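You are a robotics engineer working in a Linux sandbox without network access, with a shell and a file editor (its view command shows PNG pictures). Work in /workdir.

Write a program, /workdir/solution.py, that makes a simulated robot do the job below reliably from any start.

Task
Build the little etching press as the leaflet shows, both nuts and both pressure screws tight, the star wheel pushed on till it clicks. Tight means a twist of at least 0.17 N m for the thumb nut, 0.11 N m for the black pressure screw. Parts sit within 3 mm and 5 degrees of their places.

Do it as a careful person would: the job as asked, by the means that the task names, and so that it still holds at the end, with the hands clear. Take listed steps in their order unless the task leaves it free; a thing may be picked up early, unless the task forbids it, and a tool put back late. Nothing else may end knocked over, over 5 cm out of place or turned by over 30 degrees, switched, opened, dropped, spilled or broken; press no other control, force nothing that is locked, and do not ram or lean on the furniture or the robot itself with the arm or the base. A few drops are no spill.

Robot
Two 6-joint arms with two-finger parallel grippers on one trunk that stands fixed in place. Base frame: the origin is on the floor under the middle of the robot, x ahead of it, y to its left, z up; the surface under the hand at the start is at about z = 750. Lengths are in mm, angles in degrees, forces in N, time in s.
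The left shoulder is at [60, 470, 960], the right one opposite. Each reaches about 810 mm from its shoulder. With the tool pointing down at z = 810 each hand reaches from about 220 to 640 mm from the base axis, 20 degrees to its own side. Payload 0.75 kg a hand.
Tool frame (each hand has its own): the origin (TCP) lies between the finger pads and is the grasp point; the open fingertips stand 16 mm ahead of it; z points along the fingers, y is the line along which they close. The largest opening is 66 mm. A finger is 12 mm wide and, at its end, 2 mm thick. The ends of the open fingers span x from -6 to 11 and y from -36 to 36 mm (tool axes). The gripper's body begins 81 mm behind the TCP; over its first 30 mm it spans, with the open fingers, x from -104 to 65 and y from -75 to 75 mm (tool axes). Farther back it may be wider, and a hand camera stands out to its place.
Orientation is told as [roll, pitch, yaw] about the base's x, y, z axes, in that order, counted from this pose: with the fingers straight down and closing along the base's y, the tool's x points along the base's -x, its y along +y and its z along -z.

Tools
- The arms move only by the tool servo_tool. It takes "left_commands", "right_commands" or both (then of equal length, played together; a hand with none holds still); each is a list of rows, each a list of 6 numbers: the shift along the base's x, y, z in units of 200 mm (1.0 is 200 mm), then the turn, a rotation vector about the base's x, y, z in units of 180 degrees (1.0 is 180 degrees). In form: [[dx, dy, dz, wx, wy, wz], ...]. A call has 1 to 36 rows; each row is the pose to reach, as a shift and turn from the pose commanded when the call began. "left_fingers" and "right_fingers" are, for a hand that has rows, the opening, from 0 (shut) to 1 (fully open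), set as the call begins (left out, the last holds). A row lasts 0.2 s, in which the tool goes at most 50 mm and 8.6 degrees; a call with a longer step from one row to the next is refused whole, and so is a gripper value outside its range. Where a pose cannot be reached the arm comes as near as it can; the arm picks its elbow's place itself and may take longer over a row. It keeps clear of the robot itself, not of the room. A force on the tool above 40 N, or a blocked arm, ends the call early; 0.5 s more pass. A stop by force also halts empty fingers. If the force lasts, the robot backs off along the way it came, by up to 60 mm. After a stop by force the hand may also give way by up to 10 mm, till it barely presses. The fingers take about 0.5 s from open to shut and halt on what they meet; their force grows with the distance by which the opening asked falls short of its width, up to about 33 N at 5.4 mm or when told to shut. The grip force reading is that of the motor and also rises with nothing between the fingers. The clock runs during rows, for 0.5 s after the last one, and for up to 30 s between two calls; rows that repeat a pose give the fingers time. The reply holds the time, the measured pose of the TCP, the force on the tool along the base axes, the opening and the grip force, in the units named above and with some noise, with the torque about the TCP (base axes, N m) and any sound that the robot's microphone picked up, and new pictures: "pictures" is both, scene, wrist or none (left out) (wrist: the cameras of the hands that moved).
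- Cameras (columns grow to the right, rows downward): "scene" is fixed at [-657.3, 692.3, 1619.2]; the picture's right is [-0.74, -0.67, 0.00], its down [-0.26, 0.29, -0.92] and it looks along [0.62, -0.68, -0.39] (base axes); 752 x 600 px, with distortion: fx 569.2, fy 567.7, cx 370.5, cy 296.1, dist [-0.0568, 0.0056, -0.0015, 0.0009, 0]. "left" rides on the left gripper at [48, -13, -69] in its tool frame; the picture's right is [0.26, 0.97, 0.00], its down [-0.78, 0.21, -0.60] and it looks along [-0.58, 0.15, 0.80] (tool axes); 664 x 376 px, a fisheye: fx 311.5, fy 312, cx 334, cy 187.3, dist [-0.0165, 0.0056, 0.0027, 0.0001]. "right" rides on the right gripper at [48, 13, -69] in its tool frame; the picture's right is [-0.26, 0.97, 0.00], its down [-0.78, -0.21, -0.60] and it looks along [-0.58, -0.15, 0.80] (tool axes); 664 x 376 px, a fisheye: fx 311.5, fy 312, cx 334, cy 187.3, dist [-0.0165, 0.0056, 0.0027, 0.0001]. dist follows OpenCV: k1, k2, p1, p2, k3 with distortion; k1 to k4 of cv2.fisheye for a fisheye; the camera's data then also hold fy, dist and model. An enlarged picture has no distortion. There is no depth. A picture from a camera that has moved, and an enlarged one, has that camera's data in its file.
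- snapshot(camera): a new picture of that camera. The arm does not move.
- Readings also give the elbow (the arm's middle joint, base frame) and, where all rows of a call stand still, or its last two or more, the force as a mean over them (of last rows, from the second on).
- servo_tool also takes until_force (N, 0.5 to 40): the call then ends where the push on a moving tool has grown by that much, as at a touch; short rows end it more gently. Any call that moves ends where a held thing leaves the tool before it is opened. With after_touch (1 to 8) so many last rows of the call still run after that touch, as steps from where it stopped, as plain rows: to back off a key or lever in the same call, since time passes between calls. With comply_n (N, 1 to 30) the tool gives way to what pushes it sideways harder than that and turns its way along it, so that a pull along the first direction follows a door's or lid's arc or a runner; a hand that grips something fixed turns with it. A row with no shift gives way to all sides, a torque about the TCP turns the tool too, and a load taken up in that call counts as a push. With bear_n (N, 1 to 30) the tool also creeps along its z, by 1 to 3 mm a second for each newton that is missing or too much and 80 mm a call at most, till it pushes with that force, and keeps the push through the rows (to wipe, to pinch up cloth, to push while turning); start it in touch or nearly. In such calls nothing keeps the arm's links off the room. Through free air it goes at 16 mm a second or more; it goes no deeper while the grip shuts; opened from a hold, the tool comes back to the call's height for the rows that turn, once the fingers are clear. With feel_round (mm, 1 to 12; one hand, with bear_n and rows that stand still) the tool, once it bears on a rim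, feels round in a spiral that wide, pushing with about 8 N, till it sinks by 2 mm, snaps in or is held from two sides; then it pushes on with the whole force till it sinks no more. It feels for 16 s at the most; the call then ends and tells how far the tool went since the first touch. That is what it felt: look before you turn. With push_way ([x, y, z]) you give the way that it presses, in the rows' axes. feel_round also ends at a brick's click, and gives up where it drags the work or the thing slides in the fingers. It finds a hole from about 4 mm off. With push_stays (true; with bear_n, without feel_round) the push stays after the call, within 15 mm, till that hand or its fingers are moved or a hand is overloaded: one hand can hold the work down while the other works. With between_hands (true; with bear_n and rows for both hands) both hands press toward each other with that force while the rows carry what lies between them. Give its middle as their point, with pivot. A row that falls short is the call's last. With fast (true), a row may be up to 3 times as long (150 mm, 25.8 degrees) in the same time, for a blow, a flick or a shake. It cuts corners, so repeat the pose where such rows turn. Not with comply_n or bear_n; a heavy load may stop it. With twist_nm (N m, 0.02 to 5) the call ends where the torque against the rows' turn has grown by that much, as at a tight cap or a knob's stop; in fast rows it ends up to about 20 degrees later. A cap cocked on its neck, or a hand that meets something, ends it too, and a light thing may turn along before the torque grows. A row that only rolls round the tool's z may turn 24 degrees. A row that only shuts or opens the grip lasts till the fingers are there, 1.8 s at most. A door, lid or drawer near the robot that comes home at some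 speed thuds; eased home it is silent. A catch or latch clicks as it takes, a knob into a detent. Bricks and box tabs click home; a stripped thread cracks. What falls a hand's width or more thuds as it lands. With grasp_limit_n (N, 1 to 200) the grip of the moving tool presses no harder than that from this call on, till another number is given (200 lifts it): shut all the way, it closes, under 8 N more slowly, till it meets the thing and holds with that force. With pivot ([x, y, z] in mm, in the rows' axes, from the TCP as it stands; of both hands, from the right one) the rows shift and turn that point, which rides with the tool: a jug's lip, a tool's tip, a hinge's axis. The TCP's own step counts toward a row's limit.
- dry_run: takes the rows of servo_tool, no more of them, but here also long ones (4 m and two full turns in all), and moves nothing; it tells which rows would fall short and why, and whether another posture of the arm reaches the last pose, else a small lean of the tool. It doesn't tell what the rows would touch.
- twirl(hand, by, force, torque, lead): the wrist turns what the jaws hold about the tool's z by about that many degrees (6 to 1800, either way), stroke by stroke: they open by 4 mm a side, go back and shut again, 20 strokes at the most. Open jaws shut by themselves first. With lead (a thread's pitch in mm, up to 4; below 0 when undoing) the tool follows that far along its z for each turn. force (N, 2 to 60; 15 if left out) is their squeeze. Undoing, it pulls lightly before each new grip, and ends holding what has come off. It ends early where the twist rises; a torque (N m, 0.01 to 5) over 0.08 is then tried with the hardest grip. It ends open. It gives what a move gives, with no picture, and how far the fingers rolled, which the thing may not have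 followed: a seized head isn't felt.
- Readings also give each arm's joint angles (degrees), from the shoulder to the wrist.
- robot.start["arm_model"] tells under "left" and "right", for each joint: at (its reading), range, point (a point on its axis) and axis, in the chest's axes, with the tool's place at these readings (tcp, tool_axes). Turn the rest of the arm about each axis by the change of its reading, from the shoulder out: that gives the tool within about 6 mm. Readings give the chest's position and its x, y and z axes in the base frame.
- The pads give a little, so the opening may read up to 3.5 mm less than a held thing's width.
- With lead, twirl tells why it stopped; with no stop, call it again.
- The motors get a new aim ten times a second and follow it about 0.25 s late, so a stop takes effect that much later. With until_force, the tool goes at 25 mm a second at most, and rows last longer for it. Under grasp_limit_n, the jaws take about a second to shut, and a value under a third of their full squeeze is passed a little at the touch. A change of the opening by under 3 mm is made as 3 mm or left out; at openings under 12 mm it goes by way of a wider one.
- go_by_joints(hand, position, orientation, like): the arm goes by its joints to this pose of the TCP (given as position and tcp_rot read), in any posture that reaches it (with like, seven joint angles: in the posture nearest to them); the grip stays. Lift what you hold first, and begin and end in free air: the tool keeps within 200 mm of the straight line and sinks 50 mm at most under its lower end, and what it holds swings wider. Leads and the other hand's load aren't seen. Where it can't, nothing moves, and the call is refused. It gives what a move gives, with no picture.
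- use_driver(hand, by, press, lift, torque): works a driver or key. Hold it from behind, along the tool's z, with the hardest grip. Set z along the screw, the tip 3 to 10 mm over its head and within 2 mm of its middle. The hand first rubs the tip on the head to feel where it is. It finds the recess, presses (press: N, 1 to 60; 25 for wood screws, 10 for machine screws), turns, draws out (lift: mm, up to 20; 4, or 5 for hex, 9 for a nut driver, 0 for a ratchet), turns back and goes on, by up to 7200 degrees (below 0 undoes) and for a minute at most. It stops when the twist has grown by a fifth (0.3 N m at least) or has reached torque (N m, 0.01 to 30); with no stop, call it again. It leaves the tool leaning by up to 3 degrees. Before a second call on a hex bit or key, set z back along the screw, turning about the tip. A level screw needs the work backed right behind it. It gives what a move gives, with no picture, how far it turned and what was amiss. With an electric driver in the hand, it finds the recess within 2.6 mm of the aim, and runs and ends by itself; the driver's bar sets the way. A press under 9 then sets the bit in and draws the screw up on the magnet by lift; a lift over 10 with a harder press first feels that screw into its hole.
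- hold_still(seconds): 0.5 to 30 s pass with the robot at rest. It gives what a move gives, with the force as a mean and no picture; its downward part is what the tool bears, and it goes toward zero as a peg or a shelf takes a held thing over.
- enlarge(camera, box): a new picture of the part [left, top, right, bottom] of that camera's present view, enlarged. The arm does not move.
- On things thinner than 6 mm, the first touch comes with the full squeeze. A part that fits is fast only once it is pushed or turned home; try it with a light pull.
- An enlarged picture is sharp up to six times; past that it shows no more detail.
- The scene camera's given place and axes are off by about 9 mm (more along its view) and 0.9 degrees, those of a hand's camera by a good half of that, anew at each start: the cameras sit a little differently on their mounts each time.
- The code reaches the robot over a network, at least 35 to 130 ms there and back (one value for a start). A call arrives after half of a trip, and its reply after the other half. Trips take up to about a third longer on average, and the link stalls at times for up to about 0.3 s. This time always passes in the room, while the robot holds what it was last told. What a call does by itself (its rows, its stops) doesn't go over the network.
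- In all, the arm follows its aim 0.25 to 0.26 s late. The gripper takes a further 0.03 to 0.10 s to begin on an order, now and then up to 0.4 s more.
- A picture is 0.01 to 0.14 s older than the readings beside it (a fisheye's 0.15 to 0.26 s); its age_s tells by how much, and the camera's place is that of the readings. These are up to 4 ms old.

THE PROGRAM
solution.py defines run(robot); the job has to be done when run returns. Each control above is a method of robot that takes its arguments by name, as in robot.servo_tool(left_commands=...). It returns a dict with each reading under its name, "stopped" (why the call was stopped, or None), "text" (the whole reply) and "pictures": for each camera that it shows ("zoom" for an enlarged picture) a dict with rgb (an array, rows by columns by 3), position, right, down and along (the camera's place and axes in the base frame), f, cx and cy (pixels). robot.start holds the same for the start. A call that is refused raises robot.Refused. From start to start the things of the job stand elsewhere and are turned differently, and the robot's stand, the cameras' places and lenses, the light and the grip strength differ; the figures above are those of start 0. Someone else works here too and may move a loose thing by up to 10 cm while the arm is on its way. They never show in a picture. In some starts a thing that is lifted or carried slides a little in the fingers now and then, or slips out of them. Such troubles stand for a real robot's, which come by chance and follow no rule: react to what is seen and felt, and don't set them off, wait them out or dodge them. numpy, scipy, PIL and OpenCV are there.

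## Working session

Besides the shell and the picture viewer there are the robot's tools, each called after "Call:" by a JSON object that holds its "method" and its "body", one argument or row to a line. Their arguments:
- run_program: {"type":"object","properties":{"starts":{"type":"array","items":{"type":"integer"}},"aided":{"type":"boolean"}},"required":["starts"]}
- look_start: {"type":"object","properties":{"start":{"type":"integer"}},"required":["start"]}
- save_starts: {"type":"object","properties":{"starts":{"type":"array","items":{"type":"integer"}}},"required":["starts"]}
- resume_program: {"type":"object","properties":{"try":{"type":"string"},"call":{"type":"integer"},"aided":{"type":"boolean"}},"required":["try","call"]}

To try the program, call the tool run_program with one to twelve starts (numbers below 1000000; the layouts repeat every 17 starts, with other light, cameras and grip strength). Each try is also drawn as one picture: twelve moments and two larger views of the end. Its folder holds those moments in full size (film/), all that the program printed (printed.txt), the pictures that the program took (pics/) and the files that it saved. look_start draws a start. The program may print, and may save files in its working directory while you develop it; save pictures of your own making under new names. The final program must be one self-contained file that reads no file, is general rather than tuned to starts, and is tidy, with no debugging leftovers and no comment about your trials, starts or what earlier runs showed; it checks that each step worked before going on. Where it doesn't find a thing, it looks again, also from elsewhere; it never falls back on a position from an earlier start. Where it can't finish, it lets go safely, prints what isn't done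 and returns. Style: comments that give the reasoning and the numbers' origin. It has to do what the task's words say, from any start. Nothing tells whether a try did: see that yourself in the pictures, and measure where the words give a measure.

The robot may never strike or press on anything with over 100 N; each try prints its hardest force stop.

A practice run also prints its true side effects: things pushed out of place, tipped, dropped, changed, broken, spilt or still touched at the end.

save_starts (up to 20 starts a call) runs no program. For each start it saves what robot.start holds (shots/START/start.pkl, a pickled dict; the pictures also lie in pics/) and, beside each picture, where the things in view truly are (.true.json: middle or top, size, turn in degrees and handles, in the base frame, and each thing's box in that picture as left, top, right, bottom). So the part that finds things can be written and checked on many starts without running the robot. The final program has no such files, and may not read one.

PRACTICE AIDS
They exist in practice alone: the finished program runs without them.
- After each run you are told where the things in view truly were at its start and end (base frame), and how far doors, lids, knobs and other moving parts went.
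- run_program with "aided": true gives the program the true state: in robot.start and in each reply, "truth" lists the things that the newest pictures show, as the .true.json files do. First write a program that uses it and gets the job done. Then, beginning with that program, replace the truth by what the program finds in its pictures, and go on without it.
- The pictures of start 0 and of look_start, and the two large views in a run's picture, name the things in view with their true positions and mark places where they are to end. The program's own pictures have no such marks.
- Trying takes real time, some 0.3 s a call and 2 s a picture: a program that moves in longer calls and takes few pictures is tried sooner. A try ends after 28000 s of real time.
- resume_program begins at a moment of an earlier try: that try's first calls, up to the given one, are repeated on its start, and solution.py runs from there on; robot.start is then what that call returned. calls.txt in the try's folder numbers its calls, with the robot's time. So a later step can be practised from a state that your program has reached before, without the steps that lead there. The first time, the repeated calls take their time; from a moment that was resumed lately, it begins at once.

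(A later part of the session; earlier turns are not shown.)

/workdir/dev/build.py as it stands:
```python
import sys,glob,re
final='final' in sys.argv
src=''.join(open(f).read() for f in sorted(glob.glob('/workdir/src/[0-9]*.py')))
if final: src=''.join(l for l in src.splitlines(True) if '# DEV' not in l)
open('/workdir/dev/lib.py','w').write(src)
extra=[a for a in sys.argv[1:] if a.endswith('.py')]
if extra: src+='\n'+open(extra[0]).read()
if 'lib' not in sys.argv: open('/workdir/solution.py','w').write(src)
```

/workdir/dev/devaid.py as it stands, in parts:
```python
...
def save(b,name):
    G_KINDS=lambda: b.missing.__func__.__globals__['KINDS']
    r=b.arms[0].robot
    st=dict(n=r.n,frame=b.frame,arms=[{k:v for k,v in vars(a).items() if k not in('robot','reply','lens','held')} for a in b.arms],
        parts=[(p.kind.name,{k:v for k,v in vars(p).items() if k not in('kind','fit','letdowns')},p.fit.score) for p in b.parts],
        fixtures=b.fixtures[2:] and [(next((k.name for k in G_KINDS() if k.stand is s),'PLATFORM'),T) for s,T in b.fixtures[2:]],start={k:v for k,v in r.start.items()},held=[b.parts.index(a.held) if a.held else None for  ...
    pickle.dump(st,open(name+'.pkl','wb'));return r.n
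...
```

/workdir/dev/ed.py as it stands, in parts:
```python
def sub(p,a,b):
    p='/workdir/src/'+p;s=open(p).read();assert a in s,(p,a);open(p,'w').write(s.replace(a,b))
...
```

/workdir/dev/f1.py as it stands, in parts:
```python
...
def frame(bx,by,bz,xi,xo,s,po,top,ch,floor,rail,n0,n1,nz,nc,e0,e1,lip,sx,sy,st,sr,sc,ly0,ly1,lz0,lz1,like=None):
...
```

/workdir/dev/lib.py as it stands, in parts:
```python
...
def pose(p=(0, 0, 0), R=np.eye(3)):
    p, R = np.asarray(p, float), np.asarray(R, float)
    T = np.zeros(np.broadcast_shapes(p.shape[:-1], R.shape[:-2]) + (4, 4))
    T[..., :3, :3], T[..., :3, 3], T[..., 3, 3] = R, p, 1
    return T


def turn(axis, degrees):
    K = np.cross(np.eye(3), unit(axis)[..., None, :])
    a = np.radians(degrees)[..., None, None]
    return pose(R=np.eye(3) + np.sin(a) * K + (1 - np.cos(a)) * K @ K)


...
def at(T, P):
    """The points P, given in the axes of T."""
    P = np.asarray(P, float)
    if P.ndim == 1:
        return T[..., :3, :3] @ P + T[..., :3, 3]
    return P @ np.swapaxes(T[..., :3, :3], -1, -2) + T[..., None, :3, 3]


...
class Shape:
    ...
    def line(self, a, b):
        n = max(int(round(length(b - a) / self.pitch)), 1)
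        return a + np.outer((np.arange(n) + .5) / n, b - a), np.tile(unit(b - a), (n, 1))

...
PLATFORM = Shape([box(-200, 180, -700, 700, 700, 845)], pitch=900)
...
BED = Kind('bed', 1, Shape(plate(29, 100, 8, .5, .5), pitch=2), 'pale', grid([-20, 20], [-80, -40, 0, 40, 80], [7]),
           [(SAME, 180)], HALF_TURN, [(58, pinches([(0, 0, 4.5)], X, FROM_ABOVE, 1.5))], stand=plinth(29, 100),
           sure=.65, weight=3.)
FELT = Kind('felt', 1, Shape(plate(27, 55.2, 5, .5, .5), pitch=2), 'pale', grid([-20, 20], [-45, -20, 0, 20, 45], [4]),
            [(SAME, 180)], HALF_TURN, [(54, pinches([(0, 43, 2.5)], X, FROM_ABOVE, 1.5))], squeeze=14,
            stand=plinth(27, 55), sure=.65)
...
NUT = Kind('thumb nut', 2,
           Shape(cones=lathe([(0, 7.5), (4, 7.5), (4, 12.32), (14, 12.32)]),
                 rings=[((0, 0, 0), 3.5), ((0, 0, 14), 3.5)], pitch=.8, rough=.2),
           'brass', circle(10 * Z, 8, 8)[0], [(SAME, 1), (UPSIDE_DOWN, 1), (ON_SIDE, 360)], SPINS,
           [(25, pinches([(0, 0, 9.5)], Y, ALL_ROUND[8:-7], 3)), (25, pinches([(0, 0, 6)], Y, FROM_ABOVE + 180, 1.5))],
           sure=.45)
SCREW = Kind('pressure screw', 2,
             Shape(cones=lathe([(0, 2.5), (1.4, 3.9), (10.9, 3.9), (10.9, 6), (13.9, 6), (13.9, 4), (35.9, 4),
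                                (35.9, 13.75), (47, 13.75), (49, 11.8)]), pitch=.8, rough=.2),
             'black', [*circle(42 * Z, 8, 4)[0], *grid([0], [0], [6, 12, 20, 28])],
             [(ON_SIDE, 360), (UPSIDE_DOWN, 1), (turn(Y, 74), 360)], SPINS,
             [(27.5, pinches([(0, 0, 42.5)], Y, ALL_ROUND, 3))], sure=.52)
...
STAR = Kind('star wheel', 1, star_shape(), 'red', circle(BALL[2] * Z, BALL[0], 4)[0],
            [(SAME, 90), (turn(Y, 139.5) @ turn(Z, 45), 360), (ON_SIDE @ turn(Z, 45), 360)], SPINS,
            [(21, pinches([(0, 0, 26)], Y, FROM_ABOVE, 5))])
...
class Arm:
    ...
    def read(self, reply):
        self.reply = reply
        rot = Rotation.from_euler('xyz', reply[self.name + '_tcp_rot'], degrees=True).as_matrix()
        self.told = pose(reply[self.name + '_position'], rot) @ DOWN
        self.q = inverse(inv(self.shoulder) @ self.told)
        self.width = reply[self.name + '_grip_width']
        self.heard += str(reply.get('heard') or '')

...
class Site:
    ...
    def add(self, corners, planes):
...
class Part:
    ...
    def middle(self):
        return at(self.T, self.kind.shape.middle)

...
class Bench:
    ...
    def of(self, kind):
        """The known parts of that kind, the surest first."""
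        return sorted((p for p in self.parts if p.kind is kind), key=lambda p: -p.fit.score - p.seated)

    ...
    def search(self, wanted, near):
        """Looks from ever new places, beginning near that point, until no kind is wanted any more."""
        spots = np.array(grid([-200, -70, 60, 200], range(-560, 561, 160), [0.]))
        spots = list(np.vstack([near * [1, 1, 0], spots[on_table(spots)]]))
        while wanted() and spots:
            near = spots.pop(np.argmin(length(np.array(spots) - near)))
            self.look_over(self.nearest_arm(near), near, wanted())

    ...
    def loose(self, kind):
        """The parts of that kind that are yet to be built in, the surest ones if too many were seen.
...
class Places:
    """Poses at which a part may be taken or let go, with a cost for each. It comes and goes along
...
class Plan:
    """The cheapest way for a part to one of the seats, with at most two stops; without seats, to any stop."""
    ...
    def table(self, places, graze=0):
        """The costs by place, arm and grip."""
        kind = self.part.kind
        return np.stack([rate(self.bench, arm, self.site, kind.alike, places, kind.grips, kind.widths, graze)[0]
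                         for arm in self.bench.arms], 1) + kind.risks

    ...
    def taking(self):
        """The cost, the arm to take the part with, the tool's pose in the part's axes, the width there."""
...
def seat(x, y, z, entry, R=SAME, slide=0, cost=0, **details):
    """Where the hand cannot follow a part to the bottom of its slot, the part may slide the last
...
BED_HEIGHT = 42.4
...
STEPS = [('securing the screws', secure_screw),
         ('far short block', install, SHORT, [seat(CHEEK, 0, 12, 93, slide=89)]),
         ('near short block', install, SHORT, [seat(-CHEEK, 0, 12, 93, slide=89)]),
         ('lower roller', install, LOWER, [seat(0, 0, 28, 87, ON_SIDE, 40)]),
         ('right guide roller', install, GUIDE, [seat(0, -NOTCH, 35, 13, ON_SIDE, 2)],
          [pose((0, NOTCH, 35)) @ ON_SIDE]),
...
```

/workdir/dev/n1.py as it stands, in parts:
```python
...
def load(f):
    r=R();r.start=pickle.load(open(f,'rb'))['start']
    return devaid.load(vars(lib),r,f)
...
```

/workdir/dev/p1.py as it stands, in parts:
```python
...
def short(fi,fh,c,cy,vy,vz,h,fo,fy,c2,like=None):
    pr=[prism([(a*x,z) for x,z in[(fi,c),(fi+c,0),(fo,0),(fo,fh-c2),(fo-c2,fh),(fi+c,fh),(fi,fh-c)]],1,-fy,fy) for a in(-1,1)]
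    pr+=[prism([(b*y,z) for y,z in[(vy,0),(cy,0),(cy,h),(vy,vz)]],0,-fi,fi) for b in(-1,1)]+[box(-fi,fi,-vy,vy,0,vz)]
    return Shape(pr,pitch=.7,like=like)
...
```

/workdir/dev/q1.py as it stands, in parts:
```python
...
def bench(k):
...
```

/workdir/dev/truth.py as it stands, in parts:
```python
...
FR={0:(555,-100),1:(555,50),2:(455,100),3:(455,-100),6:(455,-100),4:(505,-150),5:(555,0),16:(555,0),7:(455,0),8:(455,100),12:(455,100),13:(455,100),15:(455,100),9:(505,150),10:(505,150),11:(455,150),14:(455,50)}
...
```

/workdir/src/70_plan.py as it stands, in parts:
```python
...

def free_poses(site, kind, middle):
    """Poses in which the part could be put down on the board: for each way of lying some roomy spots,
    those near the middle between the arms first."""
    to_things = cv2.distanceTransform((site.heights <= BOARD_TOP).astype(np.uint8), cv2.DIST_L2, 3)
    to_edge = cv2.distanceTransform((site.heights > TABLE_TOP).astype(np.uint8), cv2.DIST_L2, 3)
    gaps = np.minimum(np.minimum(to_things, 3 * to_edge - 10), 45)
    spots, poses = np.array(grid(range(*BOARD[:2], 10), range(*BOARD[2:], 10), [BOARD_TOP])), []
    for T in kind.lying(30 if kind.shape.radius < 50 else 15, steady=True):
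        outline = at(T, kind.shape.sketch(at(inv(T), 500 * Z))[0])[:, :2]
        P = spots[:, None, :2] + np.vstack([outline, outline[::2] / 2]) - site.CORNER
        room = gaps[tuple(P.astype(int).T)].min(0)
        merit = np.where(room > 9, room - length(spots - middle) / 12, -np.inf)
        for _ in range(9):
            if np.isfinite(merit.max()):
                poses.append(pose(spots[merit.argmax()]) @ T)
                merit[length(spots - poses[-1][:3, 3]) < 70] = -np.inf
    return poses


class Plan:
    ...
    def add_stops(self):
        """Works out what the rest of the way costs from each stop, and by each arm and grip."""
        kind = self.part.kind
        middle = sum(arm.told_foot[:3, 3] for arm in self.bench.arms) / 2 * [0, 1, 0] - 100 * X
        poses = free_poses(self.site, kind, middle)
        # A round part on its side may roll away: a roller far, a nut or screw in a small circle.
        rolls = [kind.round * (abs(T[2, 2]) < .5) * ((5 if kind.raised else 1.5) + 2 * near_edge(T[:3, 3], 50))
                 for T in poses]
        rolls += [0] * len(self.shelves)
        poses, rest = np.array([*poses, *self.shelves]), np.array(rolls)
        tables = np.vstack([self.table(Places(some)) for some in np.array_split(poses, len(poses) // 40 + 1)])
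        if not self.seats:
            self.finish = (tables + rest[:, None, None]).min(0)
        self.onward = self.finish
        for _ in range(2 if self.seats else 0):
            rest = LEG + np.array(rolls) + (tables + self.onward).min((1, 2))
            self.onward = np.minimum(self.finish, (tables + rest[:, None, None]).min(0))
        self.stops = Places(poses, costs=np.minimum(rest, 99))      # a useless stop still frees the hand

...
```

View /tmp/m.png

```bash
cd /workdir; grep -n "t=4[34][0-9]\|  4[34][0-9]\." runs/065_start243/calls.txt | head -5; sed -n '270,300p' runs/065_start243/calls.txt | cut -c1-120; python - <<'E'
from PIL import Image
import glob
F=[f'/workdir/runs/065_start243/{n}' for n in ('k018_inspect.jpg','k019_track.jpg','k021_locate.jpg','k028_track.jpg')]
M=Image.new('RGB',(1640,920))
for i,f in enumerate(F):
    im=Image.open(f);M.paste(im,(i%2*820,i//2*460))
M.save('/tmp/m.png')
E
```

```text
270 465.4 s dry_run
271 470.4 s servo_tool
272 470.6 s snapshot
273 470.8 s enlarge
274 471.9 s dry_run
275 477.0 s servo_tool
276 477.2 s dry_run
277 482.0 s servo_tool
278 482.1 s snapshot
279 482.6 s dry_run
280 485.0 s servo_tool
281 485.1 s snapshot
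282 485.4 s enlarge
283 488.1 s dry_run
284 490.7 s servo_tool
285 490.8 s snapshot
286 491.3 s dry_run
287 495.8 s servo_tool
288 496.0 s dry_run
289 500.4 s servo_tool
290 500.5 s snapshot
291 500.9 s dry_run
292 503.6 s servo_tool
293 503.7 s snapshot
294 504.0 s enlarge
295 505.0 s dry_run
296 508.2 s servo_tool
297 508.3 s snapshot
298 508.8 s dry_run
299 511.6 s servo_tool
300 511.7 s snapshot
```

View /tmp/m.png

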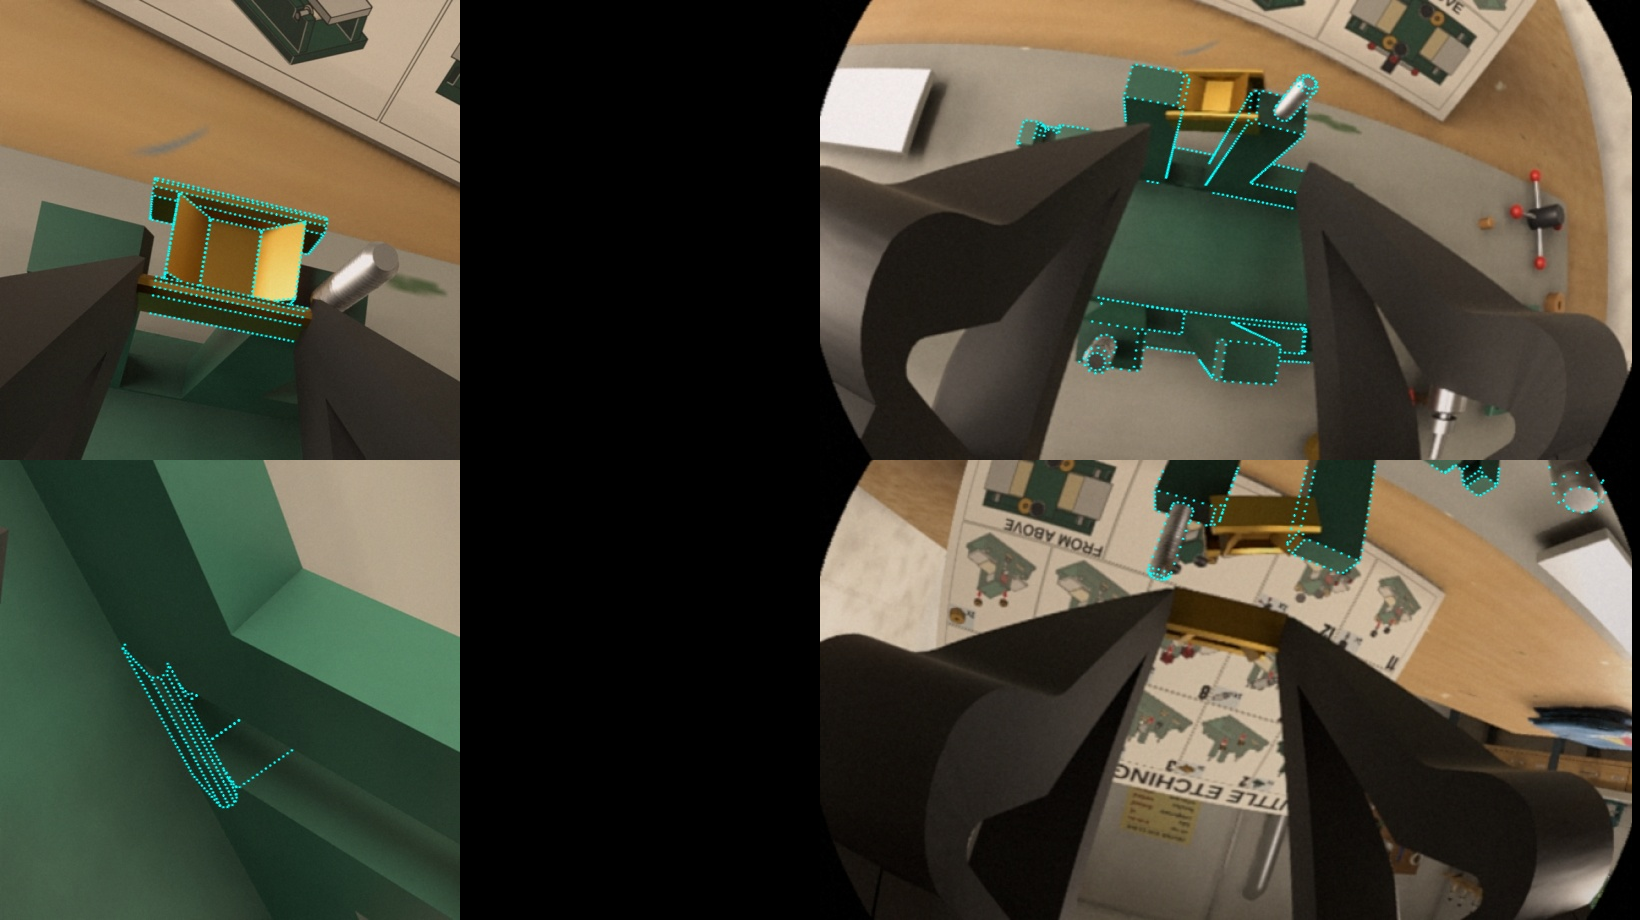

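```bash
cd /workdir; cat > /tmp/rel.py <<'E'
import glob,re,numpy as np
num=r'-?\d+\.?\d*(?:e-?\d+)?'
for f in sorted(glob.glob('/workdir/runs/0[4-6]*/notes.txt')):
    L=open(f).read().split('\n');goal=None
    for i,l in enumerate(L):
        m=re.search(r'put \[.*\] True \[(.*?)\] lean (\S+)',l)
        if m: goal=np.array(re.findall(num,m.group(1)),float);lean=m.group(2);ins=None;last=None
        if goal is None: continue
        m=re.search(r'in 0.3 \[(.*?)\] \[(.*?)\]',l)
        if m: last=m.group(1),m.group(2)
        m=re.search(r'inspect short.* at \[(.*?)\]',l)
        if m: ins=np.array(re.findall(num,m.group(1)),float)
        if 'locate short' in l and ins is not None and last:
            sc=re.search(r'block \[(.*?)\]',l).group(1).split(',')[-1]
            nxt=[x for x in L[i:i+25] if 'TROUBLE' in x or 'SAVED' in x]
            print(f.split('/')[3],goal,lean,'off',(ins-goal-[0,0,5.85]).round(1),last[1],sc,nxt[0].split('|')[1][:40] if nxt else '')
            goal=None
E
python /tmp/rel.py | awk '{print}' | cut -c1-170 | tail -90
```

```text
050_start108 [39.    0.   46.39] 7.79 off [ 0.  -0.2  0.9] 0.11 0.01 0.13  0.88  SAVED far short block 2 213 t 176.1 303
050_start108 [-3.926e+01  4.000e-02  4.841e+01] 37.63 off [-0.6 -0.6 -1.6] 0.07 0.09 0.09  0.91  SAVED near short block 3 242 t 349.1 31
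050_start109 [39.    0.   28.18] 37.11 off [0.3 0.2 0.6] -0.13 -0.13  0.06  0.87  SAVED far short block 2 234 t 346.5 256
050_start109 [-39.25   0.58  44.36] 22.8 off [ 0.8 -0.3  1. ] 0.02 0.   0.09  0.88  SAVED near short block 3 262 t 388.1 25
050_start110 [39.   0.  30.2] 37.66 off [-0.5 -0.4  1.1] -0.01  0.13  0.31  0.93  SAVED far short block 2 226 t 304.8 268
050_start110 [-39.16  -0.3   44.36] 0.14 off [-0.3  0.   0.2]  0.04  0.18 -0.07  0.87  SAVED near short block 3 253 t 345.1 26
050_start111 [39.    0.   28.18] 37.66 off [-0.3  0.4  1.1] -0.22 -0.27  0.21  0.88  SAVED far short block 2 274 t 364.8 325
050_start111 [-3.877e+01  3.000e-02  4.639e+01] 0.43 off [-0.6  0.   3. ] -0.01 -0.26  0.06  0.83  SAVED near short block 3 302 t 407.0 32
050_start112 [39.    0.   34.25] 38.34 off [-0.4  0.8 -0.8] -0.28 -0.2   0.05  0.9  SAVED far short block 2 214 t 325.5 282
050_start112 [-39.18   0.19  44.36] 0.13 off [-0.2  0.5  1.4] -0.1  -0.04 -0.15  0.87  SAVED near short block 3 241 t 370.8 28
050_start113 [39.    0.   46.39] 0.02 off [-0.3  0.2  0.9] 0.1  0.16 0.03  0.86  SAVED far short block 2 228 t 314.4 277
050_start113 [-39.19  -0.09  48.41] 7.73 off [ 0.5 -0.2  0.5] -0.02 -0.14  0.05  0.91  SAVED near short block 3 255 t 354.1 27
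050_start114 [39.   0.  30.2] 37.55 off [-0.2 -0.7  1.3] -0.23  0.08 -0.03  0.92  SAVED far short block 2 270 t 361.1 322
050_start114 [-39.38  -0.18  40.32] 0.6 off [ 0.3 -0.3  0.2] 0.29 0.2  0.02  0.79  SAVED near short block 3 318 t 430.1 32
050_start115 [39.    0.   48.41] 14.8 off [-0.   0.7  1.1] -0.35 -0.01 -0.13  0.83  SAVED far short block 2 203 t 304.5 265
050_start115 [-39.12   0.12  46.39] 7.59 off [-0.4 -0.   0.3]  0.11 -0.05  0.13  0.85  SAVED near short block 3 230 t 344.9 26
050_start118 [39.  0. 99.] 49.83 off [-0.8 -0.5 -1.8] -0.05  0.26 -0.07  0.95  SAVED far short block 2 236 t 163.1 332
050_start118 [-38.98  -0.17  95.  ] 32.96 off [-0.5  0.3 -3.9] -0.29  0.11  0.09  0.86  SAVED near short block 3 265 t 379.7 33
054_start119 [38.84 -1.01 30.2 ] 46.87 off [ 0.6 -0.1  0.9] -0.01  0.08  0.13  0.86  SAVED far short block 2 327 t 437.2 500
054_start119 [-39.12  -0.53  28.18] 37.81 off [-0.4  0.7  1.2] -0.04  0.26 -0.07  0.88  SAVED near short block 3 390 t 552.8 62
054_start120 [39.    0.   36.27] 45.21 off [-0.  -0.3 -2.4]  0.13 -0.1   0.2   0.84  SAVED far short block 2 239 t 359.0 308
054_start120 [-39.5   -0.47  44.36] 22.6 off [ 0.3  0.6 -3.3] 0.04 0.35 0.26  0.81  SAVED near short block 3 268 t 401.1 30
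054_start121 [39.   0.  30.2] 37.85 off [-0.2  0.1 -0.3] -0.08  0.02 -0.03  0.92  SAVED far short block 2 239 t 375.3 320
054_start121 [-39.13  -0.36  44.36] 0.58 off [0.2 0.6 0.3] -0.08  0.14 -0.07  0.81  SAVED near short block 3 268 t 429.0 32
054_start122 [39.    0.   46.39] 0.43 off [-0.4  0.4  1.8] -0.04 -0.08 -0.03  0.83  SAVED far short block 2 250 t 313.2 359
054_start122 [-39.09   0.32  48.41] 29.87 off [ 0.2 -0.7 -0.4]  0.   -0.24 -0.06  0.84  SAVED near short block 3 283 t 409.9 36
054_start123 [39.    0.   44.36] 7.6 off [-0.1  0.3 -0.6] 0.03 0.07 0.06  0.88  SAVED far short block 2 224 t 175.9 331
054_start123 [-39.41  -0.1   28.18] 37.23 off [0.6 0.4 1.1]  0.16 -0.11  0.02  0.9  SAVED near short block 3 284 t 386.0 43
054_start124 [ 39.   0. 101.] 50.01 off [-0.4  0.6 -0.8]  0.12 -0.29  0.08  0.0  SAVED far short block 2 288 t 421.8 368
054_start124 [-38.56   0.36  54.48] 29.87 off [-0.6  0.4 -1.4] -0.   -0.11  0.04  0.86  SAVED near short block 3 315 t 461.1 36
054_start125 [39.    0.   48.41] 8.11 off [0.1 0.1 1.7]  0.13  0.09 -0.01  0.84  SAVED far short block 2 204 t 169.6 311
054_start125 [-39.12  -0.41  52.45] 29.77 off [-0.1 -0.6  1.2]  0.15  0.16 -0.02  0.89  SAVED near short block 3 232 t 353.8 31
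054_start126 [39.    0.   32.23] 37.45 off [1.  0.1 0.5]  0.09 -0.02  0.17  0.83  SAVED far short block 2 236 t 368.9 277
054_start126 [-38.71   0.87  50.43] 22.63 off [ 0.9 -0.   0.9] -0.06  0.11  0.18  0.81  SAVED near short block 3 267 t 418.0 27
054_start127 [39.    0.   28.18] 37.92 off [-0.1 -1.  -0.2] -0.07 -0.02 -0.18  0.91  SAVED far short block 2 206 t 291.5 255
054_start127 [-39.13  -0.35  46.39] 0.79 off [-0.  -0.2  1.8]  0.16  0.05 -0.01  0.81  SAVED near short block 3 233 t 329.9 25
054_start128 [39.    0.   28.18] 37.7 off [ 0.1  0.  -0.3]  0.03  0.09 -0.27  0.88  SAVED far short block 2 293 t 369.0 331
054_start128 [-38.68  -0.26  44.36] 0.39 off [-0.4  0.7  1.5] -0.19 -0.21 -0.08  0.83  SAVED near short block 3 320 t 409.5 33
054_start129 [39.   0.  30.2] 36.42 off [-0.1 -0.   0.3] 0.05 0.13 0.1   0.85  SAVED far short block 2 224 t 325.0 272
054_start129 [-38.73   0.25  44.36] 0.68 off [ 0.  -0.2  0.6] -0.18 -0.14  0.04  0.83  SAVED near short block 3 251 t 365.5 27
054_start130 [39.    0.   44.36] 0.23 off [0.7 0.2 1.2] -0.09  0.23 -0.1   0.86  SAVED far short block 2 265 t 372.1 333
054_start130 [-38.9    0.37  48.41] 7.56 off [ 0.3 -0.6  0.6] 0.22 0.14 0.09  0.82  SAVED near short block 3 296 t 425.2 33
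055_start131 [39.    0.   28.18] 36.99 off [-0.3 -0.2  0.2] -0.04 -0.24  0.02  0.88  SAVED far short block 2 253 t 336.9 299
055_start131 [-39.07   0.26  44.36] 3.58 off [ 0.2 -0.3  0. ]  0.01 -0.03  0.36  0.79  SAVED near short block 3 284 t 381.2 29
055_start132 [39.    0.   44.36] 0.39 off [0.3 0.7 1.9] -0.14 -0.05 -0.07  0.83  SAVED far short block 2 295 t 359.7 301
055_start132 [-38.99   0.12  46.39] 14.97 off [0.2 0.5 2.3] -0.39 -0.07 -0.16  0.8  SAVED near short block 3 322 t 397.7 30
055_start133 [39.    0.   32.23] 37.52 off [-0.3 -0.5  1. ] -0.21 -0.02  0.07  0.91  SAVED far short block 2 244 t 337.9 297
055_start133 [-38.91  -0.34  44.36] 0.18 off [-0.4  0.6  0.8]  0.24 -0.16 -0.    0.87  SAVED near short block 3 272 t 379.1 29
055_start134 [39.    0.   36.27] 37.67 off [ 0.2 -0.4  1.4] -0.04 -0.07  0.06  0.91  SAVED far short block 2 215 t 295.6 243
055_start134 [-38.92  -0.07  46.39] 0.41 off [ 0.4 -0.4  0.4]  0.11  0.27 -0.11  0.77  SAVED near short block 3 242 t 336.8 24
055_start135 [39.  0. 97.] 67.69 off [-0.1 -0.2  2.1]  0.26 -0.43  0.09  0.8  SAVED far short block 2 292 t 368.3 409
055_start135 [-39.18   0.08  46.39] 30.9 off [-0.2  0.5  0.2] 0.12 0.05 0.23  0.87  SAVED near short block 3 322 t 458.1 41
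055_start136 [39.    0.   48.41] 38.29 off [-0.2  0.3  0.3] -0.04 -0.28 -0.26  0.88  SAVED far short block 2 286 t 335.7 385
055_start136 [-39.28  -0.07  28.18] 37.71 off [-0.1  0.2  0.2]  0.08 -0.16 -0.35  0.89  SAVED near short block 3 343 t 432.1 48
055_start137 [39.    0.   40.32] 45.11 off [ 0.6 -1.   2.3]  0.03 -0.21 -0.01  0.8  SAVED far short block 2 239 t 349.0 298
055_start137 [-38.63  -0.15  46.39] 22.95 off [-0.4 -0.4  1. ] -0.09 -0.01 -0.02  0.82  SAVED near short block 3 266 t 388.8 29
055_start140 [39.    0.   46.39] 7.69 off [ 0.5 -0.6  2.2]  0.09 -0.05 -0.02  0.88  SAVED far short block 2 240 t 201.6 353
055_start140 [-38.95  -0.08  78.75] 38.12 off [ 0.2  0.1 -0.5] -0.01  0.02  0.43  0.87  SAVED near short block 3 297 t 402.9 45
055_start141 [ 39.   0. 101.] 50.47 off [-0.2 -1.2  1.9]  0.04 -0.1  -0.16  0.84  SAVED far short block 2 248 t 370.2 322
055_start141 [-39.05  -0.46  26.16] 44.77 off [-0.2  1.5  1.5] -0.11  0.05 -0.15  0.76  SAVED near short block 3 276 t 413.1 32
055_start145 [39.    0.   28.18] 37.97 off [-0.1 -0.2  0.2] -0.17  0.16  0.42  0.84  SAVED far short block 2 211 t 301.9 263
055_start145 [-3.872e+01  3.000e-02  4.639e+01] 0.64 off [ 0.3 -0.7  2. ] -0.21  0.07 -0.03  0.85  SAVED near short block 3 243 t 356.2 26
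055_start153 [39.    0.   26.16] 45.09 off [-0.5 -1.1  3.1]  0.34 -0.19 -0.05  0.84  SAVED far short block 2 338 t 406.4 455
055_start153 [-39.07  -0.4   28.18] 37.17 off [ 0.2 -0.3  1.7]  0.04  0.05 -0.22  0.86  SAVED near short block 3 394 t 504.1 55
055_start157 [39.    0.   46.39] 7.38 off [ 0.6 -0.1  1.5]  0.06  0.12 -0.02  0.88  SAVED far short block 2 214 t 178.7 306
055_start157 [-38.98   0.12  28.18] 37.51 off [ 0.1 -0.2  0.7]  0.29 -0.05 -0.09  0.9  SAVED near short block 3 269 t 350.9 39
064_start226 [ 39.   0. 101.] 49.86 off [-148.6  110.4 -103.9] -0.1  -0.54  0.19  0.83  TROUBLE the left arm was stopped: stopp
064_start226 [ 39.   0. 101.] 46.57 off [0.2 0.8 2.1]  0.02 -0.83 -0.14  0.85  SAVED far short block 2 671 t 1077.4 34
064_start226 [-38.99   0.27  98.98] 56.25 off [-0.7  0.2  0.4] -0.03  0.06 -0.32  0.85  SAVED near short block 3 695 t 1117.9 3
065_start228 [39.   0.  30.2] 37.39 off [-0.9  0.5  1.4] -0.22  0.12  0.2   0.62 
065_start229 [39.   0.  30.2] 37.63 off [-0.3  0.3  1.3] -0.32 -0.05  0.17  0.93  SAVED far short block 2 199 t 321.5 284
065_start229 [-38.77  -0.28  44.36] 0.17 off [-0.6  0.5  0.4] -0.16 -0.26 -0.01  0.87  SAVED near short block 3 228 t 371.9 28
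065_start230 [38.93 -0.14 28.18] 37.8 off [0.1 0.2 1.2] -0.26 -0.06  0.03  0.87  SAVED far short block 2 230 t 386.5 327
065_start230 [-39.12   0.31  44.36] 0.36 off [-0.4  0.2  2.4] -0.   -0.12 -0.16  0.84  SAVED near short block 3 257 t 429.1 32
065_start231 [39.    0.   28.18] 36.94 off [ 0.  -0.2  1.3]  0.03 -0.15 -0.06  0.8  SAVED far short block 2 222 t 362.4 315
065_start231 [-39.29  -0.19  44.36] 0.5 off [0.1 0.7 0.2] -0.04 -0.    0.11  0.9  SAVED near short block 3 249 t 408.8 31
065_start232 [39.    0.   44.36] 0.39 off [ 0.4 -0.1  1.7] -0.08 -0.09  0.01  0.9  SAVED far short block 2 261 t 426.7 387
065_start232 [-39.18   0.18  48.41] 7.81 off [-0.3 -0.6  2.2] -0.12 -0.14 -0.07  0.86  SAVED near short block 3 288 t 468.8 38
065_start233 [39.    0.   32.23] 37.33 off [-0.1  0.   0.8] -0.04 -0.09  0.01  0.9  SAVED far short block 2 309 t 460.2 419
065_start233 [-39.28   0.1   44.36] 0.23 off [ 0.5 -0.4  0.6] -0.15  0.06  0.13  0.83  SAVED near short block 3 336 t 503.9 41
065_start237 [ 39.18  -0.34 101.  ] 50.14 off [-0.5  0.9 -0. ]  0.07 -0.26  0.05  0.0 
065_start238 [38.73 -0.34 34.25] 51.06 off [-0.1 -0.2 -1.3] -0.23  0.36 -0.13  0.91 
065_start239 [39.  0. 95.] 48.13 off [ 0.9 -0.2  3.2] 0.14 0.44 0.28  0.91  SAVED far short block 2 228 t 387.4 347
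065_start239 [-38.79  -0.1   46.39] 14.87 off [ 0.6 -0.4  0.7] -0.03 -0.14  0.06  0.8  SAVED near short block 3 263 t 446.1 34
065_start242 [39.    0.   46.39] 7.24 off [-0.7 -0.9  1. ]  0.06 -0.14  0.06  0.92  SAVED far short block 2 233 t 191.3 363
065_start242 [-39.09  -0.22  46.39] 0.28 off [-0.2  0.7  0.6]  0.12 -0.11 -0.09  0.89 
065_start243 [ 39.   0. 101.] 45.87 off [ 1.4 -1.9  2.9] -0.24 -0.02 -0.02  0.27  TROUBLE the short bearing block is not 
065_start243 [ 39.23   0.55 101.  ] 50.01 off [-0.7  0.4 -1. ] -0.03 -0.1  -0.22  0.0  SAVED far short block 2 935 t 1374.0 12
065_start260 [ 39.28   0.42 101.  ] 50.02 off [ 0.5 -1.   1.7] -0.19 -0.1  -0.05  0.94  SAVED far short block 2 264 t 438.9 356
065_start260 [-38.94   0.54  34.25] 50.18 off [ 0.2  0.2 -0.5] -0.09  0.04  0.07  0.75  SAVED near short block 3 298 t 486.8 35
```

```bash
cd /workdir/dev; python build.py lib; cat > n2.py <<'E'
from n1 import *
import time
b=load('/workdir/runs/065_start239/s4.pkl')
for p in b.parts: print(p.kind.name,p.middle(),round(p.fit.score,2),p.seated, np.degrees(np.arctan2(*p.T[1::-1,2])).round())
print([a.told_foot[:3,3] for a in b.arms])
name,_,kind,seats,shelves=STEPS[4]
for part in b.loose(kind):
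    t=time.time();P=Plan(b,part,seats,shelves);print(P.taking()[0],time.time()-t)
    first=P.table(Places(part.T,part.entry))[0]
    print('first',first.min(1),'finish',P.finish.min(1),np.isfinite(P.finish).sum(1))
    tb=P.table(Places(P.stops.poses))
    for T,t in zip(P.stops.poses,tb): print(T[:3,3],T[:2,2],t.min(1),np.isfinite(t).sum(1),(t+P.finish).min(1))
    site=P.site
    break
H=site.heights[250:650,400:1300];I=np.clip((H+15)*4,0,255).astype('uint8');I=cv2.cvtColor(I,cv2.COLOR_GRAY2BGR)
for T in P.stops.poses[:-1]:
    a,c=at(T,45*Z),at(T,-45*Z);cv2.line(I,(int(a[1]+450),int(a[0]+250)),(int(c[1]+450),int(c[0]+250)),(0,0,255),1)
cv2.imwrite('/tmp/m.png',I[::-1,::-1])
E
PYTHONPATH=.:$PYTHONPATH python n2.py 2>&1 | cut -c1-200
```

```text
long-shafted roller [ -67.  -204.4   11.2] 0.67 False 2.0
lower roller [ 0.   0.  28.3] 0.76 True -180.0
guide roller [-75.5 288.8   9.7] 0.72 False -0.0
guide roller [-76.1 354.5  10.5] 0.67 False 180.0
bed [ 54.7 279.2   8.6] 0.92 False 1.0
felt [-170.3    0.5    7.1] 0.88 False 1.0
crosshead [ -54.8 -296.2    8.8] 0.84 False 106.0
star wheel [  57.  -245.8   13.3] 0.8 False -92.0
pressure screw [-171.6 -177.     9.3] 0.8 False 62.0
pressure screw [  -5.3 -375.1   22.6] 0.65 False -147.0
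tall bearing block [-151.1 -334.6    8.3] 0.92 False 78.0
tall bearing block [-136.8  -87.5    8.8] 0.82 False 149.0
thumb nut [-202.7  -92.1    3.4] 0.89 False 174.0
thumb nut [-113.3   -4.7    3. ] 0.81 False 10.0
short bearing block [39.1  0.3 18.8] 0.91 True 5.0
short bearing block [-38.4  -0.2  17.5] 0.8 True 20.0
wooden bush [ -80.3 -375.1    1.9] 0.68 False -91.0
wooden bush [  -5.  -375.2    1.3] 0.62 False 104.0
[array([-500.9,  429.2,  200. ]), array([-498.7, -499.4,  200. ])]
inf 0.6928393840789795
first [ 0. inf] finish [inf 0.3] [ 0 24]
[-140.  120.    3.] [1. 0.] [ 0. inf] [26  0] [inf inf]
[ -70. -140.    3.] [1. 0.] [inf  0.] [ 0 22] [inf 0.5]
[   0. -140.    3.] [1. 0.] [inf 0.1] [ 0 18] [inf 0.5]
[-70. 140.   3.] [1. 0.] [ 0. inf] [24  0] [inf inf]
[  0. 140.   3.] [1. 0.] [ 0. inf] [24  0] [inf inf]
[-160.  250.    3.] [1. 0.] [ 0. inf] [26  0] [inf inf]
[-160. -240.    3.] [1. 0.] [inf  0.] [ 0 26] [inf 0.5]
[-150. -130.    3.] [1. 0.] [inf 0.3] [0 4] [inf 1.3]
[-90. 250.   3.] [1. 0.] [ 0. inf] [26  0] [inf inf]
[-160.  130.    3.] [0.9 0.5] [ 0. inf] [26  0] [inf inf]
[-90. 120.   3.] [0.9 0.5] [ 0. inf] [22  0] [inf inf]
[  50. -150.    3.] [0.9 0.5] [inf 0.5] [0 4] [inf 1.2]
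[ -80. -150.    3.] [0.9 0.5] [inf  0.] [ 0 18] [inf 0.7]
[-160.  220.    3.] [0.9 0.5] [ 0. inf] [26  0] [inf inf]
[-160. -260.    3.] [0.9 0.5] [inf  0.] [ 0 14] [inf 0.5]
[-20. 140.   3.] [0.9 0.5] [ 0. inf] [12  0] [inf inf]
[-160.  300.    3.] [0.9 0.5] [ 0. inf] [26  0] [inf inf]
[ 60. 140.   3.] [0.9 0.5] [0.7 inf] [4 0] [inf inf]
[-170.  150.    3.] [0.5 0.9] [ 0. inf] [24  0] [inf inf]
[-170.  220.    3.] [0.5 0.9] [ 0. inf] [24  0] [inf inf]
[-90. 110.   3.] [0.5 0.9] [ 0. inf] [22  0] [inf inf]
[-100. -110.    3.] [0.5 0.9] [inf  0.] [ 0 20] [inf 0.7]
[-180. -270.    3.] [0.5 0.9] [inf  0.] [ 0 26] [inf 0.5]
[-90. -30.   3.] [0.5 0.9] [inf 0.5] [0 6] [inf 1.2]
[  40. -160.    3.] [0.5 0.9] [inf 0.2] [ 0 10] [inf 0.6]
[-170.  290.    3.] [0.5 0.9] [ 0. inf] [24  0] [inf inf]
[-20. 160.   3.] [0.5 0.9] [ 0. inf] [22  0] [inf inf]
[-150.  150.    3.] [0. 1.] [ 0. inf] [24  0] [inf inf]
[-100.  100.    3.] [0. 1.] [ 0. inf] [22  0] [inf inf]
[-150.  220.    3.] [0. 1.] [ 0. inf] [24  0] [inf inf]
[-90. -90.   3.] [0. 1.] [inf  0.] [ 0 20] [inf 0.5]
[-190.  280.    3.] [0. 1.] [ 0. inf] [26  0] [inf inf]
[  90. -140.    3.] [0. 1.] [inf inf] [0 0] [inf inf]
[-80. -20.   3.] [0. 1.] [inf inf] [0 0] [inf inf]
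[ 90. -40.   3.] [0. 1.] [inf inf] [0 0] [inf inf]
[90. 30.  3.] [0. 1.] [inf inf] [0 0] [inf inf]
[-130.  130.    3.] [-0.5  0.9] [ 0. inf] [24  0] [inf inf]
[-170.  190.    3.] [-0.5  0.9] [ 0. inf] [24  0] [inf inf]
[-170.  260.    3.] [-0.5  0.9] [ 0. inf] [24  0] [inf inf]
[-90. -80.   3.] [-0.5  0.9] [inf 0.7] [0 2] [inf 3.3]
[-170.  330.    3.] [-0.5  0.9] [ 0. inf] [26  0] [inf inf]
[-110.   60.    3.] [-0.5  0.9] [0.1 inf] [20  0] [inf inf]
[   0. -160.    3.] [-0.5  0.9] [inf 0.7] [0 2] [inf 3.3]
[-150. -260.    3.] [-0.5  0.9] [inf  0.] [ 0 22] [inf 0.5]
[  0. 160.   3.] [-0.5  0.9] [ 0. inf] [24  0] [inf inf]
[-140.  120.    3.] [-0.9  0.5] [ 0. inf] [18  0] [inf inf]
[ -60. -130.    3.] [-0.9  0.5] [inf 0.1] [ 0 18] [inf 0.5]
[  50. -150.    3.] [-0.9  0.5] [inf inf] [0 0] [inf inf]
[-160.  190.    3.] [-0.9  0.5] [ 0. inf] [14  0] [inf inf]
[-160.  260.    3.] [-0.9  0.5] [ 0. inf] [14  0] [inf inf]
[-130. -140.    3.] [-0.9  0.5] [inf  0.] [ 0 18] [inf 0.5]
[ 60. 130.   3.] [-0.9  0.5] [0.1 inf] [10  0] [inf inf]
[-70. 140.   3.] [-0.9  0.5] [ 0. inf] [12  0] [inf inf]
[-160. -240.    3.] [-0.9  0.5] [inf  0.] [ 0 24] [inf 0.5]
[ 0. 72. 35.] [1. 0.] [0.4 inf] [20  0] [inf inf]
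```

View /tmp/m.png

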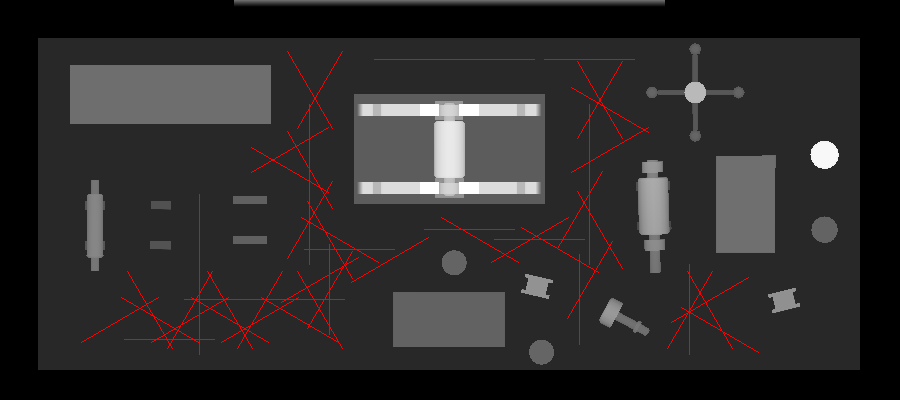

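```bash
cd /workdir; nproc; grep -h "| base" runs/0[4-6]*/notes.txt | sed 's/.*base//' | awk 'NR%3==0' | head -40; ls dev; for f in runs/0[4-6]*/s0.pkl; do echo $f; done | sed 's/.*start//;s/\/.*//' | awk '{print $1%17}' | sort -n | uniq -c | tr '\n' ' '
```

```text
2
 [-454.54  -97.44 -764.51    0.      0.     -0.29]
 [-458.59    2.15 -764.74    0.      0.      0.09]
 [-448.24 -149.2  -764.68    0.      0.     -0.02]
 [-553.89   -0.44 -764.86    0.      0.      0.35]
 [-455.48  100.73 -764.42    0.      0.      0.16]
 [-455.95  -99.28 -765.48    0.      0.     -0.27]
 [-447.63 -148.88 -763.63    0.      0.      0.03]
 [-555.09   -0.16 -763.89    0.      0.      0.35]
 [-553.03  -49.75 -764.88    0.      0.     -0.48]
 [-505.88  149.27 -765.94    0.      0.     -0.2 ]
 [-507.56 -150.09 -764.9     0.      0.     -0.31]
 [-452.69  -48.96 -764.83    0.      0.     -0.14]
 [-559.34    1.13 -764.55    0.      0.     -0.41]
 [-455.65  -98.87 -765.39    0.      0.     -0.26]
 [-447.25 -149.4  -764.77    0.      0.     -0.01]
 [-555.15   -0.05 -764.92    0.      0.      0.36]
 [-454.23  -98.64 -764.52    0.      0.     -0.25]
 [-558.99    2.06 -764.08    0.      0.     -0.4 ]
 [-455.9   -98.8  -765.24    0.      0.     -0.24]
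 [-448.29 -148.69 -765.15    0.      0.     -0.09]
 [-452.37  -48.46 -764.77    0.      0.     -0.16]
 [-555.79   99.14 -764.9     0.      0.     -0.03]
 [-558.94    2.24 -764.28    0.      0.     -0.41]
 [-505.55  150.08 -765.34    0.      0.     -0.2 ]
 [-455.42  -99.61 -765.26    0.      0.     -0.3 ]
 [-447.75 -149.12 -764.48    0.      0.     -0.05]
 [-555.56   99.63 -764.88    0.      0.     -0.01]
 [-559.95    3.03 -763.97    0.      0.     -0.36]
__pycache__
b1.py
b2.py
b3.py
build.py
c1.py
c2.py
core.py
devaid.py
dl.py
dv.py
ed.py
err7left.pkl
err7right.pkl
ex.py
f1.py
f2.py
g1.py
g2.py
g3.py
h1.py
h2.py
h3.py
h4.py
k1.pkl
k1.py
k2.pkl
k2.py
k3.py
kin.py
kin0.py
km.py
lib.py
lint.py
mont.py
mos.py
n1.py
n10.py
n11.py
n12.py
n13.py
n2.py
n3.py
n4.py
n5.py
n6.py
n7.py
n8.py
n9.py
notes.txt
p1.py
p2.py
p3.py
p4.py
pl.pkl
pl1.py
pl2.py
pl3.py
pl4.py
pl5.py
pl6.py
pl7.py
plot.py
q1.py
s1.py
s2.py
s2b.py
s3.py
s4.py
sim.py
sim0.py
sim2.py
stats.py
t1.py
t2.py
truth.py
v1.py
x_bed.py
x_cal.py
x_fine.py
x_idle.py
x_job.py
x_noise.py
x_nut.py
x_play.py
x_play2.py
x_re.py
x_reach.py
x_short.py
x_star.py
x_star2.py
x_star3.py
x_stiff.py
x_survey.py
x_watch.py
      8 0       7 1       4 2       4 3       6 4       8 5       3 6       7 7       4 8       8 9       6 10       5 11       4 12       6 13       3 14       2 15       6 16 
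```

```bash
cd /workdir/dev; cat > /tmp/e.py <<'E'
from ed import *
sub('70_plan.py','''def free_poses(site, kind, middle):
    """Poses in which the part could be put down on the board: for each way of lying some roomy spots,
    those near the middle between the arms first."""''','''def free_poses(site, kind, middle, tight=False):
    """Poses in which the part could be put down on the board: for each way of lying some roomy spots,
    those near the middle between the arms first; or many more and tighter ones."""
    least, ample, count, apart = (6, 14, 30, 25) if tight else (9, 45, 9, 70)''')
sub('70_plan.py','3 * to_edge - 10), 45)','3 * to_edge - 10), ample)')
sub('70_plan.py','np.where(room > 9, room','np.where(room > least, room')
sub('70_plan.py','for _ in range(9):','for _ in range(count):')
sub('70_plan.py','[:3, 3]) < 70] = -np.inf','[:3, 3]) < apart] = -np.inf')
sub('70_plan.py','poses = free_poses(self.site, kind, middle)\n','poses = free_poses(self.site, kind, middle, kind in self.bench.cramped)\n')
E
PYTHONPATH=. python /tmp/e.py; python build.py lib; cat > n3.py <<'E'
from n1 import *
import time,glob,copy
lib.note=lambda *a:None
which=int(sys.argv[1])
files={}
for f in sorted(glob.glob('/workdir/runs/0[5-6]*/s0.pkl')): files[int(f.split('start')[1].split('/')[0])%17]=f
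from truth import FR
BASES=[(455,-100),(455,0),(455,150),(505,150),(505,-150),(555,0),(555,50),(555,-100),(555,100),(555,-50)]
rng=np.random.default_rng(which)
def jobs():
    for s in STEPS:
        if s[1] is install: yield s[0],s[2],s[3],(s[4] if len(s)>4 else ())
        elif s[1] is lay_bed: yield 'bed',BED,[seat(0, y, BED_HEIGHT, 84, cost=abs(y) / 24, within=(9, 4)) for y in (-58, -46, 46, 58)],()
        elif s[1] is lay_felt: yield 'felt',FELT,[seat(0, 0, BED_HEIGHT + 9.5, 75, slide=4, within=(9, 8))],()
        elif s[1] is fasten: yield s[0],s[2],[s[3]],()
        elif s[1] is fit_star: yield 'star',STAR,[seat(-49.3, 0, 70.2, 20, turn(Y, -90), way=-X, push=20)],()
for n in range(int(sys.argv[2])):
    L=int(rng.integers(17));B=BASES[rng.integers(len(BASES))]
    b=load(files[L]);d=pose((FR[L][0]-B[0],FR[L][1]-B[1],0))
    for a in b.arms: a.told_foot=d@a.told_foot
    b.fixtures=[(s,d@T if s is PLATFORM else T) for s,T in b.fixtures]
    out=[]
    for name,kind,seats,shelves in jobs():
        res=[]
        for tight in (0,1):
            if tight: b.cramped.add(kind)
            t=time.time()
            plans=[Plan(b,p,seats,shelves) for p in b.of(kind)[:kind.count] if not p.seated]
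            if not plans: break
            c,P=min(((p.taking()[0],p) for p in plans),key=lambda x:x[0])
            if np.isfinite(c): break
            first=min(p.table(Places(p.part.T,p.part.entry),3)[0].min() for p in plans)
        if not plans: continue
        if tight: out.append('%s:%s(%s%s %.0fs)'%(name,'ok' if np.isfinite(c) else 'FAIL','' if np.isfinite(first) else 'untakeable','' if np.isfinite(P.finish.min()) else 'unseatable',time.time()-t))
        b.cramped.clear()
        p=P.part;p.seated=True;p.untouched=False;p.T=b.frame@seats[0].home
        if kind is BED: p.T=pose((0,0,BED_HEIGHT))
        if kind is NUT: p.T=pose(-6.5*Z)@p.T
        if kind is SCREW: p.T=pose(-6.2*Z)@p.T
    print(L,FR[L],B,out,flush=True)
E
export PYTHONPATH=.:$PYTHONPATH OMP_NUM_THREADS=1 OPENBLAS_NUM_THREADS=1; (timeout 560 python n3.py 1 40 > /tmp/o1.txt 2>&1 &) ; timeout 560 python n3.py 2 40 > /tmp/o2.txt 2>&1; cat /tmp/o1.txt /tmp/o2.txt | cut -c1-260
```

```text
8 (455, 100) (555, 0) []
12 (455, 100) (555, -50) []
0 (555, -100) (455, 0) []
13 (455, 100) (555, -50) []
4 (505, -150) (505, 150) []
14 (455, 50) (505, -150) []
4 (505, -150) (555, 100) []
4 (505, -150) (505, -150) []
10 (505, 150) (555, 0) []
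1 (555, 50) (455, -100) []
14 (455, 50) (555, -100) []
14 (455, 50) (555, 0) []
13 (455, 100) (505, 150) []
7 (455, 0) (555, -100) []
2 (455, 100) (505, 150) []
2 (455, 100) (505, -150) []
16 (555, 0) (455, 0) []
6 (455, -100) (505, -150) []
15 (455, 100) (455, 150) []
8 (455, 100) (455, 150) []
0 (555, -100) (555, -100) []
1 (555, 50) (455, 150) []
8 (455, 100) (505, -150) []
1 (555, 50) (555, -50) []
12 (455, 100) (555, -50) []
1 (555, 50) (555, -100) []
4 (505, -150) (555, 0) []
15 (455, 100) (455, 150) []
12 (455, 100) (455, 0) []
5 (555, 0) (555, -50) []
7 (455, 0) (555, 0) []
4 (505, -150) (455, 0) []
7 (455, 0) (555, 50) []
14 (455, 50) (455, 150) []
1 (555, 50) (455, 150) []
7 (455, 0) (555, 100) []
7 (455, 0) (455, -100) []
5 (555, 0) (555, 50) []
13 (455, 100) (555, -100) []
16 (555, 0) (455, 0) []
14 (455, 50) (455, -100) []
9 (505, 150) (455, 150) []
3 (455, -100) (555, 50) []
5 (555, 0) (555, 0) []
4 (505, -150) (455, 0) []
12 (455, 100) (505, -150) []
11 (455, 150) (555, 50) []
16 (555, 0) (505, -150) []
3 (455, -100) (555, 50) []
15 (455, 100) (555, -50) ['bed:ok( 1s)']
14 (455, 50) (555, 50) []
6 (455, -100) (505, 150) []
0 (555, -100) (455, 0) []
5 (555, 0) (505, 150) []
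9 (505, 150) (555, 0) ['right guide roller:ok( 4s)']
11 (455, 150) (555, 100) []
14 (455, 50) (555, -100) []
```

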